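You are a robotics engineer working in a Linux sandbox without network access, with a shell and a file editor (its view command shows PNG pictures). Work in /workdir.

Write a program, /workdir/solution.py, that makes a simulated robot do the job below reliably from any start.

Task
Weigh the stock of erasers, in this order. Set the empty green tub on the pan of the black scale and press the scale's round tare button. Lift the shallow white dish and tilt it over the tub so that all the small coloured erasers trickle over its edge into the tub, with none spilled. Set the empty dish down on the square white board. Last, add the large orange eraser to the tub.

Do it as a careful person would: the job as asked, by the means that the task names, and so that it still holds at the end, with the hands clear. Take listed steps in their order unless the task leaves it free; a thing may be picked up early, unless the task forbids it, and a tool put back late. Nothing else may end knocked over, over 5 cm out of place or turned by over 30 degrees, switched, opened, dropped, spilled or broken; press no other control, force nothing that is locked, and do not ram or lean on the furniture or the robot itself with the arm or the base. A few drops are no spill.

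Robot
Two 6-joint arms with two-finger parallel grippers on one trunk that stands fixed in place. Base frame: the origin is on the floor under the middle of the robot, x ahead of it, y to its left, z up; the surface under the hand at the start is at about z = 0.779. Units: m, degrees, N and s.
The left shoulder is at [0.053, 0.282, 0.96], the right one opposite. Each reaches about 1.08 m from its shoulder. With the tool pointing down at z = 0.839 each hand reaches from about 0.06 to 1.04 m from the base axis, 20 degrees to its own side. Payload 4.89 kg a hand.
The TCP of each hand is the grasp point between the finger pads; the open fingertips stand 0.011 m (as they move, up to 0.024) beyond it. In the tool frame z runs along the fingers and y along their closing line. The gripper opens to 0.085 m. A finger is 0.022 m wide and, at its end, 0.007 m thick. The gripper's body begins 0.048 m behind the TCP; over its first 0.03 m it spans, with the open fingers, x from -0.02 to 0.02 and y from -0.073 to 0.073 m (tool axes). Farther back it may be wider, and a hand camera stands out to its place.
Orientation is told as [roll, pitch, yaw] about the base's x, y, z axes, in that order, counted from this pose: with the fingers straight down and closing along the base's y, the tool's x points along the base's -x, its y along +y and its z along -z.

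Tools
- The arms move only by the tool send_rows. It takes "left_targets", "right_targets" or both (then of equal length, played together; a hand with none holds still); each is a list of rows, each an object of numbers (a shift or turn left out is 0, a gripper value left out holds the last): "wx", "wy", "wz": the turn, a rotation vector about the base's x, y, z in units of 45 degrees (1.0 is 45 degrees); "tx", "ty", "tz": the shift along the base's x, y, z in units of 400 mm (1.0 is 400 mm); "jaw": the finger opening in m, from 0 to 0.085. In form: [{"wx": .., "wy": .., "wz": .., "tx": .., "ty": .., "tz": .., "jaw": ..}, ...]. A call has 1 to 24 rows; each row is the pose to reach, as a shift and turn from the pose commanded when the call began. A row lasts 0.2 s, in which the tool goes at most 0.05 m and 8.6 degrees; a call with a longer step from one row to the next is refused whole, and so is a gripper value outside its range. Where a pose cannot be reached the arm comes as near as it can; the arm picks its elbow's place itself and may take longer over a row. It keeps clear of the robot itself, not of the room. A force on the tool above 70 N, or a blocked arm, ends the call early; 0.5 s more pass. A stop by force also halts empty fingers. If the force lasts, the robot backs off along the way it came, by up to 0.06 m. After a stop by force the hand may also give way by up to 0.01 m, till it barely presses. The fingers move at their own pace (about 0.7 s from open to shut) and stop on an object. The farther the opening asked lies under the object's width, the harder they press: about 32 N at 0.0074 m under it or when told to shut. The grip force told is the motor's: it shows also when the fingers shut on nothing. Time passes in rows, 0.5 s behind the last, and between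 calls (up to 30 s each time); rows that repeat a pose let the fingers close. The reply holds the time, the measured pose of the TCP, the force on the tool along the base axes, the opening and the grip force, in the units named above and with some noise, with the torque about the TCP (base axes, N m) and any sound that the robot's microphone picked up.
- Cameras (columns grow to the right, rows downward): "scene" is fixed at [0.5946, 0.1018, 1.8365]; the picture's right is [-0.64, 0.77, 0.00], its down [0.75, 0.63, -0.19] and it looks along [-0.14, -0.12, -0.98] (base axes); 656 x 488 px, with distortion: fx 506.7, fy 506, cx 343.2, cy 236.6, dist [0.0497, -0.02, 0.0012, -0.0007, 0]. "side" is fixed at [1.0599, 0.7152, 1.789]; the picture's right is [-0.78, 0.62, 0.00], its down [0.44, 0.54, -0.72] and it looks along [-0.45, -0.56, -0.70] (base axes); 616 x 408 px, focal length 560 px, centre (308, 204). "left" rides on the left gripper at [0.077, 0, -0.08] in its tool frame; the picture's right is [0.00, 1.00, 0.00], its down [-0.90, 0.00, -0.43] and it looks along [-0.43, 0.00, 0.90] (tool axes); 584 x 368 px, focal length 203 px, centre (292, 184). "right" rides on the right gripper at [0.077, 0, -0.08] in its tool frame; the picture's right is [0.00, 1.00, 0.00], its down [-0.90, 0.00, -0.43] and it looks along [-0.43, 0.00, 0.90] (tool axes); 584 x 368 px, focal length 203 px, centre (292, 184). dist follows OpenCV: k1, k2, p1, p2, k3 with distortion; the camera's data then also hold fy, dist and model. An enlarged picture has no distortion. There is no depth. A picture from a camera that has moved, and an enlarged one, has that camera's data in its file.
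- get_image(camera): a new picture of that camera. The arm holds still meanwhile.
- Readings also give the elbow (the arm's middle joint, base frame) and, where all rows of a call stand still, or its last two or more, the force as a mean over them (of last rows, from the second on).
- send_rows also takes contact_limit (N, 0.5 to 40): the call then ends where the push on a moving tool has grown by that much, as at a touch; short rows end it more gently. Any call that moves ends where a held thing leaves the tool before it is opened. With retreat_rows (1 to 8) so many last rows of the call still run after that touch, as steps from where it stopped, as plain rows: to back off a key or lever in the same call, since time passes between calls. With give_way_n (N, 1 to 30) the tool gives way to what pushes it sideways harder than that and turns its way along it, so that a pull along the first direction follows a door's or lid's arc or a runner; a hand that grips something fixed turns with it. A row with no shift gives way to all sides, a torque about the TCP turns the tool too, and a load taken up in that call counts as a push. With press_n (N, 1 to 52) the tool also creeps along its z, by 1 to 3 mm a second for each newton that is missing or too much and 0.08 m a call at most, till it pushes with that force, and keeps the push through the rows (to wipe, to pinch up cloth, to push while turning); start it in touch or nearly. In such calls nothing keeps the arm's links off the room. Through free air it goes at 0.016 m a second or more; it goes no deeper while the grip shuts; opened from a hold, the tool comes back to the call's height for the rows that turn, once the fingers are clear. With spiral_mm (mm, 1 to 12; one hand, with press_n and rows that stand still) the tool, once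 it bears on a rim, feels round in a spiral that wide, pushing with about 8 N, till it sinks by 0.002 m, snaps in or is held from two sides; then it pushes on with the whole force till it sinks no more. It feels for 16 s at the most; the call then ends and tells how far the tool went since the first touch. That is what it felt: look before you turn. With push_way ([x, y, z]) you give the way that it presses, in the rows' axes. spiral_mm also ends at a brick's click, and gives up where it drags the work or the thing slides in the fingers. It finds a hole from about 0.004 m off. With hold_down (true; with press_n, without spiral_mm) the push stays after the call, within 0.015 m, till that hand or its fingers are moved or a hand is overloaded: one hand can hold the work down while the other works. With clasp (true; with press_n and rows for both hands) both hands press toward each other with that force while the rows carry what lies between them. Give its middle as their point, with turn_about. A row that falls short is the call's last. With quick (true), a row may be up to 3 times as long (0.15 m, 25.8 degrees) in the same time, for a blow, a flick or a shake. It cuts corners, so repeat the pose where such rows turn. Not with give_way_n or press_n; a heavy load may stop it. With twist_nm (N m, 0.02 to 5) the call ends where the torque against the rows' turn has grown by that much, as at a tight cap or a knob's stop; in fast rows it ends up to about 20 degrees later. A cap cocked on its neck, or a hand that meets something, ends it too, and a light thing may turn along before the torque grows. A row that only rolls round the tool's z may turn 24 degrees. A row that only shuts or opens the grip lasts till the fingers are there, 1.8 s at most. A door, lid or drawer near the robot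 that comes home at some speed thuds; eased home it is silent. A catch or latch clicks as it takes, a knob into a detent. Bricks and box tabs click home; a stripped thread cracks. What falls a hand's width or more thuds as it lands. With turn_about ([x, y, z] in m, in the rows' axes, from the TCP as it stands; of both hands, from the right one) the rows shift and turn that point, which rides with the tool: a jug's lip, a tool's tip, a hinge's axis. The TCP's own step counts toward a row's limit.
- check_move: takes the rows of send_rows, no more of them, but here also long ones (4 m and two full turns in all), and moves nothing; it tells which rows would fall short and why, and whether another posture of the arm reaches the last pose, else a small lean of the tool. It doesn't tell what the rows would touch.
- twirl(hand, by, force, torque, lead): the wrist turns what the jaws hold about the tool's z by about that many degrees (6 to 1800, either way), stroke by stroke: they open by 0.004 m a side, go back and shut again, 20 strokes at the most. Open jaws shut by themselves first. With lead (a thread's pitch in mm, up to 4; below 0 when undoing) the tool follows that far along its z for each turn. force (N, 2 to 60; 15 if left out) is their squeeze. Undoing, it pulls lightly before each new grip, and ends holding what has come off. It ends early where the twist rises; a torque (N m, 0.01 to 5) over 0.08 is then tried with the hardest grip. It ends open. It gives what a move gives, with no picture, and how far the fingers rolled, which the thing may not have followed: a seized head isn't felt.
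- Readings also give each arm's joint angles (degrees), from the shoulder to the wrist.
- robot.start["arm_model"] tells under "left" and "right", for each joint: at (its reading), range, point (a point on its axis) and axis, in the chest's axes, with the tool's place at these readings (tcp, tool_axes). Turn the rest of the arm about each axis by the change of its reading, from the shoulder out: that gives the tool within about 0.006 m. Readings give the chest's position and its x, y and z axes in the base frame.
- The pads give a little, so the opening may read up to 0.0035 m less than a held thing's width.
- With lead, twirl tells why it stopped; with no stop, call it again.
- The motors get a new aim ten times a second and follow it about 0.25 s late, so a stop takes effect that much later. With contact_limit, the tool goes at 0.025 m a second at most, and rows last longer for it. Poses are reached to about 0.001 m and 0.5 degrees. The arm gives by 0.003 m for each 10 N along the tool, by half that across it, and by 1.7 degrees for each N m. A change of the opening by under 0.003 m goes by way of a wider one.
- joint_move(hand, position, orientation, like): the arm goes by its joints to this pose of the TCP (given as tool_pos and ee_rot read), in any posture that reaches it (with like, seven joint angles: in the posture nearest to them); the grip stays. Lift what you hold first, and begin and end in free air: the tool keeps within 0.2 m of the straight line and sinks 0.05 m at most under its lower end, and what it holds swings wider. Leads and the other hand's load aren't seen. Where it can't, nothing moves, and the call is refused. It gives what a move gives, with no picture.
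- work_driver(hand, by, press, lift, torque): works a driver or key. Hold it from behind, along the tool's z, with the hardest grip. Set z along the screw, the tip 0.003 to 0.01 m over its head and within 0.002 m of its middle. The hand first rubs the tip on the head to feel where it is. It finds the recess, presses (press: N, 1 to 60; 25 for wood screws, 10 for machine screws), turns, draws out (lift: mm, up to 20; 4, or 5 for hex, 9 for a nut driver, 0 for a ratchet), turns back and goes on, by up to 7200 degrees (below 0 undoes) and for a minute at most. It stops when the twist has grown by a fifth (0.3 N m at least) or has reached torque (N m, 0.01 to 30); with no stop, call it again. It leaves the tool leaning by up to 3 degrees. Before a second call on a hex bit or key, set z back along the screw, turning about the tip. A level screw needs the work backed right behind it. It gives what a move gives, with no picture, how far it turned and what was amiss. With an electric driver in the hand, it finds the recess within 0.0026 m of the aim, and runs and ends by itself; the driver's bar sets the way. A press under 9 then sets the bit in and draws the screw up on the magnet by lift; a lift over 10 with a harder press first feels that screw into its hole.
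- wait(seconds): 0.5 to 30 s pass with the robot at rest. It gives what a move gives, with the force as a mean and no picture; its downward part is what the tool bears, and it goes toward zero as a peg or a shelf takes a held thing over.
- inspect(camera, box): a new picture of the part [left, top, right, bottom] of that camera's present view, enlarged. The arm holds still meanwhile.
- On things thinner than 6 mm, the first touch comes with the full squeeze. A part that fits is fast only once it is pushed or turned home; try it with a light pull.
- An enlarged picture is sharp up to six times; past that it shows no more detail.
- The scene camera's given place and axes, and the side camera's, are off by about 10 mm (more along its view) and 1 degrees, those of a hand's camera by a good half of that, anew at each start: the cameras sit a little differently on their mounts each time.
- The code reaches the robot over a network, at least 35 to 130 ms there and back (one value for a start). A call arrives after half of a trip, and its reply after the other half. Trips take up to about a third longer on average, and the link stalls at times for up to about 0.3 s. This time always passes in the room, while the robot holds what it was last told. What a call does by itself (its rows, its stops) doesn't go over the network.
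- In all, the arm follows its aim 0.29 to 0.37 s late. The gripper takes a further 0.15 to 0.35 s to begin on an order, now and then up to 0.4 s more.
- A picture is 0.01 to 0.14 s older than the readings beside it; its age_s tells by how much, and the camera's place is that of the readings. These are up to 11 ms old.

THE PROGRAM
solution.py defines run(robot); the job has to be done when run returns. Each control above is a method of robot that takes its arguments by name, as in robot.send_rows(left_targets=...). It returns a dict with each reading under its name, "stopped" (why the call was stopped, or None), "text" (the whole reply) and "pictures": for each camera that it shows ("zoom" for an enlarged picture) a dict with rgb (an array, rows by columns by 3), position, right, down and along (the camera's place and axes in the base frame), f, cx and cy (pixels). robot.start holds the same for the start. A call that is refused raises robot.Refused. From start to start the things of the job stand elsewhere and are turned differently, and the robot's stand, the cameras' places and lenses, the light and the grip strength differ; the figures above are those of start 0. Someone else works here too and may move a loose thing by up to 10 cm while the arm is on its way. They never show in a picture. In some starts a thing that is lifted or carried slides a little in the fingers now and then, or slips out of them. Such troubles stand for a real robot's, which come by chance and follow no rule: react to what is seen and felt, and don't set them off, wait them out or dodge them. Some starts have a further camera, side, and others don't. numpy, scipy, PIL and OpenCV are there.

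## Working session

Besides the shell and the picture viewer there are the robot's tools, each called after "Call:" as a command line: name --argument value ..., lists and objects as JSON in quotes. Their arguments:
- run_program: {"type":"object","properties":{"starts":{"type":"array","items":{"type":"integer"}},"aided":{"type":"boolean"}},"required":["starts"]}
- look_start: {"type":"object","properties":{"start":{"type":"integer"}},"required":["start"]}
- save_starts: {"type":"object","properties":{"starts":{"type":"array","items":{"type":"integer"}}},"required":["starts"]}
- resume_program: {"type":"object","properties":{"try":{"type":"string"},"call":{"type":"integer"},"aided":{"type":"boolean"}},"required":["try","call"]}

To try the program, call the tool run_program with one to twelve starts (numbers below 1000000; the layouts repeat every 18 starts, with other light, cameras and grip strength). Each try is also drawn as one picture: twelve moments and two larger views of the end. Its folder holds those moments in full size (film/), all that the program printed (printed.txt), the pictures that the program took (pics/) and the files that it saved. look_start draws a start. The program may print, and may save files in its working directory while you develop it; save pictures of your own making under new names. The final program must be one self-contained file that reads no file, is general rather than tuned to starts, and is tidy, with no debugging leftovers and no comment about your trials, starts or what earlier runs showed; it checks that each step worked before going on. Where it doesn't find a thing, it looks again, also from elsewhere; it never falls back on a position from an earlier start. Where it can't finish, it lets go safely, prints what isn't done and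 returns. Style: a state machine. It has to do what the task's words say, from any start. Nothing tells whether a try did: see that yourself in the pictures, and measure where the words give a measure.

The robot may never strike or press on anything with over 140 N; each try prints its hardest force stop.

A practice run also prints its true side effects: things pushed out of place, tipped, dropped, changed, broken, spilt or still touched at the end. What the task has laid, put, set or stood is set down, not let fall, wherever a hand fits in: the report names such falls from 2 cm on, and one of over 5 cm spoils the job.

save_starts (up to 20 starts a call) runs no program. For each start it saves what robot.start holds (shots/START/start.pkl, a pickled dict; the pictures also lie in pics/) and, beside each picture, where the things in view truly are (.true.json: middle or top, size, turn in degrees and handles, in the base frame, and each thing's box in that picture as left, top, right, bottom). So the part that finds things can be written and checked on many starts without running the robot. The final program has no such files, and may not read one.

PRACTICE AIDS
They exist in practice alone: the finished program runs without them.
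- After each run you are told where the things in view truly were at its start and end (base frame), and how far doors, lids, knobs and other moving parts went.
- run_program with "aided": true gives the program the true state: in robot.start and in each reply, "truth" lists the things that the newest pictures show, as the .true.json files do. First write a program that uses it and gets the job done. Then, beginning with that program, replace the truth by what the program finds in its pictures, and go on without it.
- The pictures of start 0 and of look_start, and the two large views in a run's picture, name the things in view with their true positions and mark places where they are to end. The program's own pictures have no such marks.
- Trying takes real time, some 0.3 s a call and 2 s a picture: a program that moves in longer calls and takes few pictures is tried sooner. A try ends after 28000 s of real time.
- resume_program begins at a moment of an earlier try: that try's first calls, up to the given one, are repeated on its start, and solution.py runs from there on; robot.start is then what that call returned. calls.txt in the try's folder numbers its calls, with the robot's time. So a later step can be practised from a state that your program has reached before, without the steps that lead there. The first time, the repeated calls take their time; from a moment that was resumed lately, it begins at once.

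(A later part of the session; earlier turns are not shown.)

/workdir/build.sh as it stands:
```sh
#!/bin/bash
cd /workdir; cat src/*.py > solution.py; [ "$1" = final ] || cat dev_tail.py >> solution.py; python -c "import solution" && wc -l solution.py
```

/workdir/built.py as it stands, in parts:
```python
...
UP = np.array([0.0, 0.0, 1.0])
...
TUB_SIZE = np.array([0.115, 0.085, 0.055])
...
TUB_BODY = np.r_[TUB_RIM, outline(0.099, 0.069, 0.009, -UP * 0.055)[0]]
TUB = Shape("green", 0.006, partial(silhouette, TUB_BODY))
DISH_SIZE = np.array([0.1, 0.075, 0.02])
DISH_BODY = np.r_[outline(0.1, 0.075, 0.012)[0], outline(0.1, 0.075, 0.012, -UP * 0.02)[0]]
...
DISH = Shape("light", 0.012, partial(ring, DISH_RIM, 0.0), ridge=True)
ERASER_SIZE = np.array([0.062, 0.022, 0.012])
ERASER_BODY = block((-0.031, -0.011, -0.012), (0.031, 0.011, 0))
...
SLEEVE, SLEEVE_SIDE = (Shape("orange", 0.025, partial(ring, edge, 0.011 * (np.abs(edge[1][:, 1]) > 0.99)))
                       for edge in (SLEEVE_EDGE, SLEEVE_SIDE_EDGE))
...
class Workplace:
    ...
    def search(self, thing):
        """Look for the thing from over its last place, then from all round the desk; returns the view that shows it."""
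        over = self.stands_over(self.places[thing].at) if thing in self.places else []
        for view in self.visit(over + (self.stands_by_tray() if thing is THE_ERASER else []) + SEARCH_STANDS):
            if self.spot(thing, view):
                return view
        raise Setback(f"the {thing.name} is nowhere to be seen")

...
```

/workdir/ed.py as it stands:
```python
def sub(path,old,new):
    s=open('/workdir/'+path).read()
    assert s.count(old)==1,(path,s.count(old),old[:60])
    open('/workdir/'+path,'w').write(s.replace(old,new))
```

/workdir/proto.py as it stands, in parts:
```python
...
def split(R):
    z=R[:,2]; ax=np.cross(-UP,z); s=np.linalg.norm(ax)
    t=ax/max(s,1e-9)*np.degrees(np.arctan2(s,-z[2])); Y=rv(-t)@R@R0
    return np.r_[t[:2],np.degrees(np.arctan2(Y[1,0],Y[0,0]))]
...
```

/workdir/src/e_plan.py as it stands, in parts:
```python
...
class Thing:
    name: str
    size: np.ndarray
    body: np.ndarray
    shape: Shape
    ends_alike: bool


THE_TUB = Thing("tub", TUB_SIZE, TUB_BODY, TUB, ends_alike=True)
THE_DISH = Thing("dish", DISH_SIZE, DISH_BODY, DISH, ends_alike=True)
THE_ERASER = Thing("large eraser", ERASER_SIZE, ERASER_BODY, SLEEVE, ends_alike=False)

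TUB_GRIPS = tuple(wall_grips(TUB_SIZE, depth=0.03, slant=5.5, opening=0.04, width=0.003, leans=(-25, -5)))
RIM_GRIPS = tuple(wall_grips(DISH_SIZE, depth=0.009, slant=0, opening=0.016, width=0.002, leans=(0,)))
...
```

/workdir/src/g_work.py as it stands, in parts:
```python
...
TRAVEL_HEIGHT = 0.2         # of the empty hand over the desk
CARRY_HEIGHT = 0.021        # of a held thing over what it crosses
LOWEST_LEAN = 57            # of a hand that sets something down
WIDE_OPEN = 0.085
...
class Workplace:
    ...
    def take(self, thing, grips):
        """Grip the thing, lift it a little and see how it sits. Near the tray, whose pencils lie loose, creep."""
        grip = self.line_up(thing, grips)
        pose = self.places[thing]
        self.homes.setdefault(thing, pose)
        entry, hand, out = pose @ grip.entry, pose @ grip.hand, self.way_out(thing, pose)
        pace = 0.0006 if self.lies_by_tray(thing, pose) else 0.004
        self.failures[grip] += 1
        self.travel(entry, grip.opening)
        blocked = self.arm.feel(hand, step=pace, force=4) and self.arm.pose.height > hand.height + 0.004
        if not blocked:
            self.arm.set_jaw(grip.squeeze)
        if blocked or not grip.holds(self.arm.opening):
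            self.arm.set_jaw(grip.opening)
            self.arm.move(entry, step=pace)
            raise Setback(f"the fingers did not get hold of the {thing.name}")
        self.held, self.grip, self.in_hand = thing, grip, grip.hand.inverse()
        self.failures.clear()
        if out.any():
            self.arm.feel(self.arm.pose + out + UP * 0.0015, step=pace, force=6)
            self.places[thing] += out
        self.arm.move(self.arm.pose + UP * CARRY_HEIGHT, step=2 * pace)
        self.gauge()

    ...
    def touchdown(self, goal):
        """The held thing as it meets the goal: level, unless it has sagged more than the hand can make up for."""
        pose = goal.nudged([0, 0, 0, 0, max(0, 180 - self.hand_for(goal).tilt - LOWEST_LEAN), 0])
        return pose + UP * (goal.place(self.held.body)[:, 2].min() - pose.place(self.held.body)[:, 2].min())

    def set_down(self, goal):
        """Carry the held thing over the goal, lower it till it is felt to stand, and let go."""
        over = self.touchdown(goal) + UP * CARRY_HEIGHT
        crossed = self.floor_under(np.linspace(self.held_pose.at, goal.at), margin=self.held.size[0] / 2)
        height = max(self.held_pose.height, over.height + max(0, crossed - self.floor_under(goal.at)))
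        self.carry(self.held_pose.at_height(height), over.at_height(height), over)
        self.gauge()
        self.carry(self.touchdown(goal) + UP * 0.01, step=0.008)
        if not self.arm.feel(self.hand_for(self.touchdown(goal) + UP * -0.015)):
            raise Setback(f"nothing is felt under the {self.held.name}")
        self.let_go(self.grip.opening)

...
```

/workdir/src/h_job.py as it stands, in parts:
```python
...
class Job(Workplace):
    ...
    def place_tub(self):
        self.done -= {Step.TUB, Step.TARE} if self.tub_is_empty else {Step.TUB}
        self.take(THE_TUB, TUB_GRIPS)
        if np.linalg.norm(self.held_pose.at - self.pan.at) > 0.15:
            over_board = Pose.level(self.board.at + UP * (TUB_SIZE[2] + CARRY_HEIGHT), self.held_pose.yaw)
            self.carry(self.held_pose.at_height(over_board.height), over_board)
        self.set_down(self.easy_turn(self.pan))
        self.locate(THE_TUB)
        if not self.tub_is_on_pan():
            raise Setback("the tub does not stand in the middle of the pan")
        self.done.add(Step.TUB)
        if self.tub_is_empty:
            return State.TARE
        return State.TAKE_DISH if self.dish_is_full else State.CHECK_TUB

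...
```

View /workdir/v/a.png

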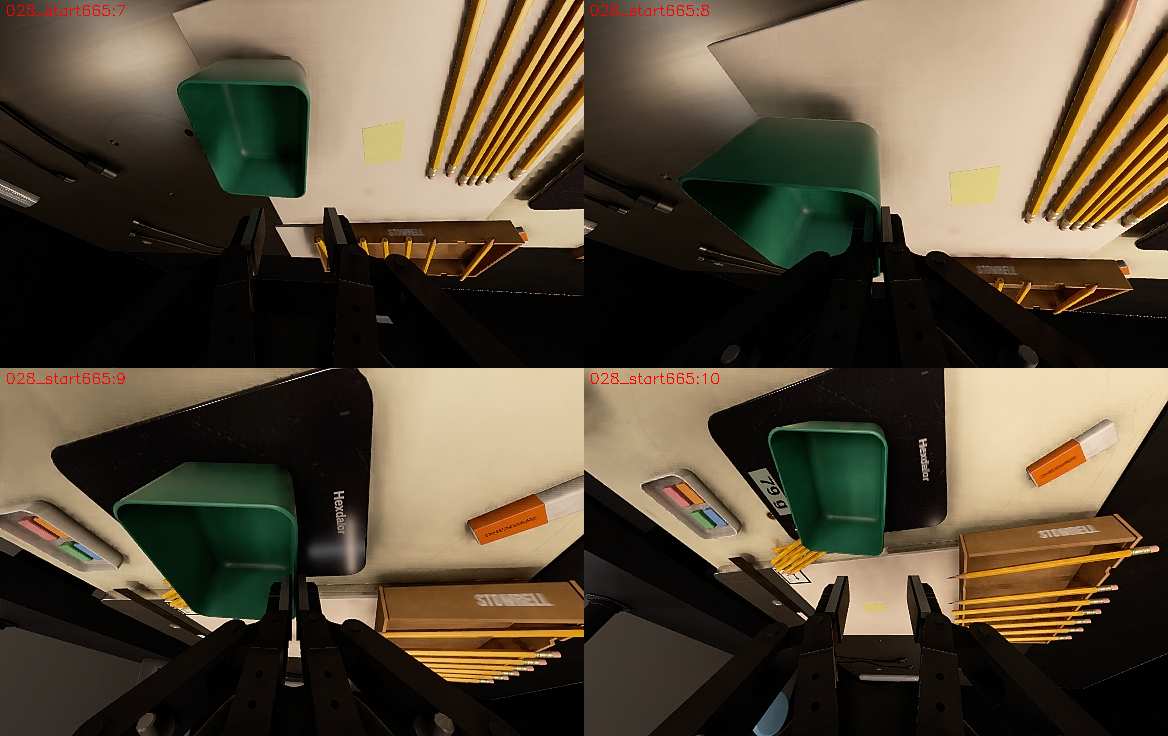

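```bash
cd /workdir && python - <<'E'
import glob,re,numpy as np
for f in sorted(glob.glob('runs/*/log.txt')):
    if int(f[5:8])<8: continue
    prev=None; tag=''
    for l in open(f):
        if '==' in l: tag=l.split('==')[1].strip()
        if 'choose_grip' in l: prev=None; thing=l.split("'")[1]
        m=re.search(r"'slide', (\[.*?\]), (\[.*?\]), ([\d.]+)",l)
        if m:
            s=np.array(eval(m[1])); r=np.array(eval(m[2]))
            ref=prev if prev is not None else (np.zeros(3),np.zeros(3))
            if np.linalg.norm(s-ref[0])>5.5 or np.linalg.norm(r-ref[1])>7: print(f[5:-8],l.split()[0],tag,thing,'first' if prev is None else '',(s-ref[0]).tolist(),(r-ref[1]).tolist(),m[3])
            prev=(s,r)
E
echo; grep -h "free_hand.*Dropped" -B0 runs/0[012]*/log.txt | wc -l; grep -c "" /dev/null; for r in $(grep -l "left the tool\|left\b.*tool" runs/*/log.txt); do awk '/==/{t=$3} /left the tool|has left/{print FILENAME, $1, t}' $r; done | head -50; ls runs | wc -l
```

```text
008_start15 227.3 add_eraser large eraser first [6.0, 1.0, -7.0] [0.0, 9.0, 0.0] 0.0619
008_start15 281.5 add_eraser large eraser first [-8.0, 0.0, 15.0] [0.0, -16.0, -0.0] 0.0624
008_start3 138.1 pour dish  [3.0, 0.0, 5.0] [0.0, -6.0, 0.0] 0.0747
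008_start3 141.6 pour dish  [-5.0, -0.0, -4.0] [-0.0, 9.0, 0.0] 0.0747
008_start4 132.2 put_dish dish  [3.0, -1.0, 5.0] [0.0, -1.0, 0.0] 0.0749
008_start4 170.8 add_eraser large eraser first [-9.0, 0.0, 13.0] [0.0, -13.0, 0.0] 0.0622
008_start5 169.8 pour dish  [2.0, -1.0, 7.0] [0.0, -2.0, 0.0] 0.0753
008_start5 183.8 put_dish dish  [-7.0, 1.0, -6.0] [0.0, 6.0, 0.0] 0.0748
009_start20 126.9 pour dish  [-1.0, 0.0, 1.0] [0.0, 10.0, 0.0] 0.0748
009_start20 137.7 pour dish  [1.0, 0.0, 3.0] [0.0, -13.0, 0.0] 0.0748
009_start20 149.8 pour dish  [4.0, 1.0, -4.0] [0.0, -5.0, -0.0] 0.0748
009_start24 179.5 pour dish  [-3.0, -1.0, 2.0] [0.0, 8.0, 0.0] 0.0746
009_start24 207.8 pour dish  [-2.0, -0.0, 2.0] [0.0, 8.0, 0.0] 0.0746
009_start24 264.2 pour dish  [-3.0, -1.0, 2.0] [0.0, 8.0, 0.0] 0.0746
009_start24 320.8 pour dish  [-3.0, -0.0, 1.0] [0.0, 8.0, 0.0] 0.0746
009_start28 117.0 pour dish  [5.0, 0.0, -3.0] [0.0, -5.0, 1.0] 0.0748
013_start222 161.2 add_eraser large eraser first [-4.0, -1.0, 8.0] [-0.0, -4.0, 0.0] 0.062
013_start232 48.1 place_tub tub first [11.0, 0.0, 20.0] [-0.0, -0.0, -1.0] 0.0029
013_start232 131.9 put_dish dish  [-9.0, 0.0, 5.0] [0.0, -2.0, 0.0] 0.0749
013_start24 125.8 pour dish  [-2.0, -1.0, 2.0] [0.0, 10.0, -0.0] 0.0748
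013_start24 131.4 pour dish  [1.0, 0.0, -1.0] [0.0, -8.0, 0.0] 0.0748
013_start240 55.3 place_tub tub  [0.0, 0.0, 7.0] [0.0, -2.0, 1.0] 0.0029
013_start240 207.0 add_eraser large eraser first [-2.0, 0.0, 6.0] [-0.0, -4.0, 0.0] 0.062
014_start204 171.9 add_eraser large eraser first [-4.0, 0.0, 6.0] [-0.0, -6.0, -0.0] 0.0622
014_start234 56.1 place_tub tub  [8.0, -1.0, 12.0] [1.0, -5.0, 0.0] 0.0027
014_start245 127.3 pour dish  [4.0, 1.0, -4.0] [0.0, -5.0, 0.0] 0.0751
014_start306 55.2 place_tub tub  [5.0, 0.0, 5.0] [0.0, -4.0, 0.0] 0.0028
014_start306 202.6 add_eraser large eraser first [2.0, 0.0, 5.0] [-0.0, 11.0, 0.0] 0.0221
014_start306 209.1 add_eraser large eraser  [-2.0, 0.0, -4.0] [0.0, -12.0, 0.0] 0.0221
014_start307 131.3 pour dish  [1.0, -1.0, 9.0] [0.0, -2.0, -0.0] 0.0747
014_start323 130.8 pour dish  [-2.0, -1.0, 0.0] [0.0, 9.0, 0.0] 0.0747
014_start323 136.4 pour dish  [1.0, 1.0, 0.0] [-0.0, -8.0, 0.0] 0.0747
014_start323 373.3 add_eraser large eraser first [-5.0, -1.0, 5.0] [-0.0, -1.0, -0.0] 0.0222
014_start323 379.1 add_eraser large eraser  [8.0, 1.0, -6.0] [0.0, -14.0, 0.0] 0.0222
014_start323 390.6 add_eraser large eraser  [-5.0, -1.0, 3.0] [0.0, 16.0, 0.0] 0.0222
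015_start330 56.3 place_tub tub  [2.0, 0.0, 7.0] [0.0, -3.0, 1.0] 0.0028
015_start330 218.6 pour dish  [0.0, 0.0, 4.0] [0.0, -9.0, 0.0] 0.075
015_start330 287.6 add_eraser large eraser first [8.0, 2.0, -10.0] [0.0, 11.0, -0.0] 0.0619
015_start333 50.5 place_tub tub first [6.0, 1.0, 19.0] [-0.0, -1.0, -1.0] 0.0026
016_start317 131.5 pour dish  [5.0, 0.0, 3.0] [0.0, -3.0, 0.0] 0.0748
017_start202 284.1 add_eraser large eraser first [-7.0, 0.0, 13.0] [-0.0, -11.0, 0.0] 0.0616
018_start234 134.4  large eraser first [-4.0, -0.0, 7.0] [0.0, -12.0, 0.0] 0.0745
019_start406 235.1 add_eraser large eraser first [-2.0, 0.0, 6.0] [-0.0, -7.0, 0.0] 0.0626
019_start407 177.7 add_eraser large eraser first [-4.0, 1.0, 5.0] [0.0, -1.0, -0.0] 0.0618
019_start409 113.0 pour dish  [-3.0, 0.0, 4.0] [0.0, -14.0, 0.0] 0.0748
021_start234 55.5 place_tub tub  [-1.0, -1.0, 16.0] [1.0, 4.0, 1.0] 0.0032
021_start402 304.2 place_tub large eraser first [-2.0, -0.0, 8.0] [-0.0, -7.0, 0.0] 0.062
022_start402 135.6 pour dish  [1.0, 0.0, 0.0] [0.0, -8.0, 0.0] 0.0746
022_start402 182.4 add_eraser large eraser first [-4.0, -0.0, 5.0] [-0.0, -4.0, 0.0] 0.0621
022_start408 123.8 pour dish  [4.0, 1.0, -4.0] [0.0, -6.0, -0.0] 0.0747
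022_start410 132.6 pour dish  [4.0, 0.0, 5.0] [0.0, -1.0, -0.0] 0.0747
022_start410 234.3 add_eraser large eraser first [13.0, 0.0, -13.0] [0.0, -9.0, 0.0] 0.0616
022_start500 60.6 place_tub tub  [6.0, 0.0, 10.0] [0.0, -5.0, -1.0] 0.0028
022_start500 162.2 pour dish  [-0.0, 0.0, -1.0] [0.0, 9.0, 0.0] 0.075
022_start500 167.8 pour dish  [1.0, 0.0, 1.0] [0.0, -9.0, 0.0] 0.075
022_start506 192.4 pour dish  [0.0, 0.0, 7.0] [0.0, -2.0, 0.0] 0.0748
022_start608 133.8 pour dish  [-3.0, -1.0, 1.0] [0.0, 10.0, 0.0] 0.0745
022_start608 139.4 pour dish  [1.0, -0.0, 2.0] [0.0, -8.0, 0.0] 0.0745
022_start612 174.8 add_eraser large eraser first [-3.0, -0.0, 5.0] [-0.0, 1.0, 0.0] 0.022
022_start616 177.1 add_eraser large eraser first [-3.0, -1.0, 8.0] [0.0, -6.0, 0.0] 0.062
024_start410 129.3 pour dish  [5.0, 0.0, -4.0] [0.0, -7.0, -0.0] 0.0746
024_start410 132.8 pour dish  [-4.0, 0.0, 3.0] [0.0, 8.0, 0.0] 0.0746
024_start410 217.7 add_eraser large eraser  [0.0, -1.0, 3.0] [0.0, -21.0, 0.0] 0.0618
024_start500 126.2 pour dish  [5.0, 1.0, -4.0] [0.0, -4.0, 0.0] 0.0747
026_start402 509.1 place_tub large eraser first [-9.0, -0.0, 6.0] [0.0, -1.0, 0.0] 0.022
026_start402 1071.7 place_tub large eraser  [-9.0, -1.0, -20.0] [0.0, -29.0, 0.0] 0.0221
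026_start408 90.6 place_tub large eraser first [-2.0, 1.0, 6.0] [-0.0, -0.0, -0.0] 0.0623
027_start402 210.5 place_tub large eraser  [-5.0, 1.0, 8.0] [-1.0, -3.0, -2.0] 0.0228
027_start408 88.9 place_tub large eraser first [-2.0, 1.0, 6.0] [-0.0, -0.0, 0.0] 0.0625
028_start665 56.1 place_tub tub  [13.0, 2.0, 14.0] [-0.0, -4.0, -1.0] 0.0032

59
0
runs/008_start15/log.txt 233.0 add_eraser
runs/009_start26/log.txt 141.8 take_dish
runs/009_start26/log.txt 230.1 add_eraser
runs/013_start240/log.txt 118.2 take_dish
runs/013_start25/log.txt 173.1 add_eraser
runs/013_start25/log.txt 212.8 add_eraser
runs/014_start234/log.txt 107.4 pour
runs/014_start317/log.txt 109.7 pour
runs/014_start319/log.txt 104.1 pour
runs/015_start333/log.txt 106.2 take_dish
runs/015_start333/log.txt 144.0 pour
runs/016_start234/log.txt 164.9 put_dish
runs/022_start410/log.txt 180.8 add_eraser
runs/022_start506/log.txt 103.5 pour
runs/026_start234/log.txt 215.0 place_tub
runs/026_start402/log.txt 1880.2 place_tub
runs/028_start652/log.txt 108.2 pour
94
```

```bash
cd /workdir && grep -n "CARRY_HEIGHT" src/*.py && python - <<'E'
from ed import sub
sub('src/e_plan.py','''    ends_alike: bool


THE_TUB = Thing("tub", TUB_SIZE, TUB_BODY, TUB, ends_alike=True)
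THE_DISH = Thing("dish", DISH_SIZE, DISH_BODY, DISH, ends_alike=True)
THE_ERASER = Thing("large eraser", ERASER_SIZE, ERASER_BODY, SLEEVE, ends_alike=False)
''','''    ends_alike: bool
    clearance: float            # over what it is carried across: more than it can sink in the fingers


THE_TUB = Thing("tub", TUB_SIZE, TUB_BODY, TUB, ends_alike=True, clearance=0.04)
THE_DISH = Thing("dish", DISH_SIZE, DISH_BODY, DISH, ends_alike=True, clearance=0.021)
THE_ERASER = Thing("large eraser", ERASER_SIZE, ERASER_BODY, SLEEVE, ends_alike=False, clearance=0.021)
''')
sub('src/g_work.py','''CARRY_HEIGHT = 0.021        # of a held thing over what it crosses
''','')
sub('src/g_work.py','self.arm.pose + UP * CARRY_HEIGHT','self.arm.pose + UP * thing.clearance')
sub('src/g_work.py','self.touchdown(goal) + UP * CARRY_HEIGHT','self.touchdown(goal) + UP * self.held.clearance')
sub('src/h_job.py','TUB_SIZE[2] + CARRY_HEIGHT','TUB_SIZE[2] + THE_TUB.clearance')
E
./build.sh; ./lg.sh 028_start661 | sed 's/T \[[^;]*;//; s/D \[[^;]*;//' | sed -n '/add_eraser/,$p' | cut -c1-130 | head -30; ./lg.sh 028_start652 | sed 's/ E \[[^;]*;//' | sed -n '/take_dish/,/put_dish/p' | cut -c1-130 | head -48
```

```text
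src/g_work.py:7:CARRY_HEIGHT = 0.021        # of a held thing over what it crosses
src/g_work.py:182:        self.arm.move(self.arm.pose + UP * CARRY_HEIGHT, step=2 * pace)
src/g_work.py:235:        over = self.touchdown(goal) + UP * CARRY_HEIGHT
src/h_job.py:102:            over_board = Pose.level(self.board.at + UP * (TUB_SIZE[2] + CARRY_HEIGHT), self.held_pose.yaw)
1504 solution.py
 158.2 == add_eraser
 161.2 pic 28   E [0.862 0.153 0.766] y24.0 t0;
 161.2 spot large E [0.8611 0.1521 0.7722] y23 t0
 161.2 choose_grip large eraser 120 0 [8.0 -18.0 23.0]
 166.2 pic 29   E [0.862 0.153 0.766] y24.0 t0;
 166.2 spot large E [0.8611 0.1525 0.7722] y24 t0
 184.7 free_hand "Setbackthe fingers did not get hold of the large eraser"
 184.7 == check_tub
 187.8 pic 30   E [0.811 0.08 0.766] y26.0 t0;
 187.8 spot tub [0.6565 0.1295 0.8332] y69 t0
 187.8 area 2 460
 187.8 area 33 504
 187.8 area 110 498
 187.8 area 205 459
 187.8 area 28 531
 191.3 pic 31   E [0.811 0.08 0.766] y26.0 t0;
 191.3 area 2 477
 191.3 area 33 526
 191.3 area 110 499
 191.3 area 205 501
 191.3 area 28 528
 196.2 pic 32   E [0.811 0.08 0.766] y26.0 t0;
 196.2 area 2 469
 196.2 area 33 509
 196.2 area 110 503
 196.2 area 205 478
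 196.2 area 28 529
 196.2 == add_eraser
 199.6 pic 33   E [0.811 0.08 0.766] y26.0 t0;
 199.6 spot large E [0.8105 0.0799 0.7722] y26 t0
 89.2 == take_dish
 92.9 pic 14 T [0.706 0.181 0.805] y78.0 t0; D [0.47 0.18 0.77] y-90.0 t0;
 92.9 choose_grip dish 2 0 [55.0 -0.0 -90.0]
 98.5 pic 15 T [0.706 0.181 0.805] y78.0 t0; D [0.47 0.18 0.77] y-90.0 t0;
 98.5 spot dish [0.4696 0.1794 0.7802] y90 t0
 108.2 pic 16 T [0.706 0.181 0.805] y78.0 t0; D [0.47 0.182 0.79] y-90.0 t0;
 108.2 gauge [0.4693 0.1813 0.799] y90 t1 slide [0.0 -0.0 2.0] [-0.0 1.0 0.0] 0.0748
 108.2 == pour
 108.2 pic 17 T [0.706 0.181 0.805] y78.0 t0; D [0.47 0.182 0.79] y-90.0 t0;
 108.2 gauge [0.4692 0.1813 0.7989] y90 t1 slide [0.0 -0.0 2.0] [-0.0 1.0 0.0] 0.0748
 108.2 erasers_in_dish [blue green orange pink]
 108.2 stop stopped in row 8 left hand: the held thing left the tool; the comman [] [0.4703 0.1531 0.8668] [0.1 -0.1 -1.1]
 115.4 free_hand "Droppedit slipped out of the fingers"
 115.4 == return_dish
 121.5 pic 18 T [0.706 0.181 0.805] y78.0 t0; D [0.47 0.147 0.77] y-91.0 t0;
 121.5 spot dish [0.4689 0.1477 0.7802] y89 t0
 121.5 choose_grip dish 8 0 [0.0 0.0 -1.0]
 125.8 pic 19 T [0.706 0.181 0.805] y78.0 t0; D [0.47 0.147 0.77] y-91.0 t0;
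 125.8 spot dish [0.4686 0.1472 0.7802] y89 t0
 128.4 stop touch [] [0.471 0.1972 0.7971] [0.4 0.5 0.8]
 136.7 pic 20 T [0.706 0.181 0.805] y78.0 t0; D [0.469 0.149 0.791] y-91.0 t0;
 136.7 gauge [0.4688 0.1478 0.7998] y89 t0 slide [1.0 -0.0 4.0] [-0.0 0.0 0.0] 0.003
 138.8 pic 21 T [0.706 0.181 0.805] y78.0 t0; D [0.47 0.179 0.793] y-90.0 t0;
 138.8 gauge [0.4688 0.1784 0.8024] y90 t3 slide [2.0 -0.0 3.0] [-0.0 3.0 0.0] 0.003
 140.5 stop touchh [] [0.4703 0.2295 0.7992] [0.6 -1.3 0.9]
 146.5 pic 22 T [0.706 0.181 0.805] y78.0 t0; D [0.471 0.181 0.77] y-89.0 t0;
 146.5 spot dish [0.4703 0.1803 0.7802] y91 t0
 152.8 pic 23 T [0.706 0.181 0.805] y78.0 t0; D [0.471 0.181 0.77] y-89.0 t0;
 152.8 spot tub [0.7044 0.1803 0.8332] y78 t0
 152.8 == tare
 156.0 pic 24 T [0.706 0.181 0.805] y78.0 t0; D [0.471 0.181 0.77] y-89.0 t0;
 156.0 follow_tub True [0.7044 0.1803 0.8332] y78 t0
 156.0 display True
 156.0 == take_dish
 156.0 choose_grip dish 2 0 [55.0 1.0 -89.0]
 163.6 pic 25 T [0.706 0.181 0.805] y78.0 t0; D [0.471 0.181 0.77] y-89.0 t0;
 163.6 spot dish [0.471 0.18 0.7802] y91 t0
 173.1 pic 26 T [0.706 0.181 0.805] y78.0 t0; D [0.471 0.181 0.791] y-89.0 t0;
 173.1 gauge [0.4708 0.1803 0.7999] y90 t1 slide [-2.0 -1.0 1.0] [-0.0 1.0 -0.0] 0.0751
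 173.1 == pour
 173.1 pic 27 T [0.706 0.181 0.805] y78.0 t0; D [0.471 0.181 0.791] y-89.0 t0;
 173.1 gauge [0.4708 0.1803 0.8] y90 t1 slide [-2.0 -1.0 0.0] [-0.0 1.0 -0.0] 0.0751
 173.1 erasers_in_dish [blue green orange pink]
 181.2 pic 28 T [0.706 0.181 0.805] y78.0 t0; D [0.689 0.103 0.851] y-102.0 t5;
 181.2 gauge [0.6892 0.103 0.8619] y78 t7 slide [-1.0 -0.0 1.0] [-0.0 -5.0 -0.0] 0.0746
 181.2 follow_tub True [0.7044 0.1803 0.8332] y78 t0
 184.3 pic 29 T [0.706 0.181 0.805] y78.0 t0; D [0.688 0.105 0.876] y-102.0 t35;
 184.3 gauge [0.6889 0.1105 0.8857] y78 t36 slide [-1.0 -1.0 1.0] [-0.0 -5.0 -0.0] 0.0746
```

```bash
cd /workdir && cp -r src src_v5 && ./build.sh final && md5sum solution.py && tail -5 solution.py
```

```text
1443 solution.py
847d10d5a64fa7bc603c2d14eb69164b  solution.py
        print("Not done: " + "; ".join(missing) if missing else "Done.")


def run(robot):
    Job(robot).work()
```

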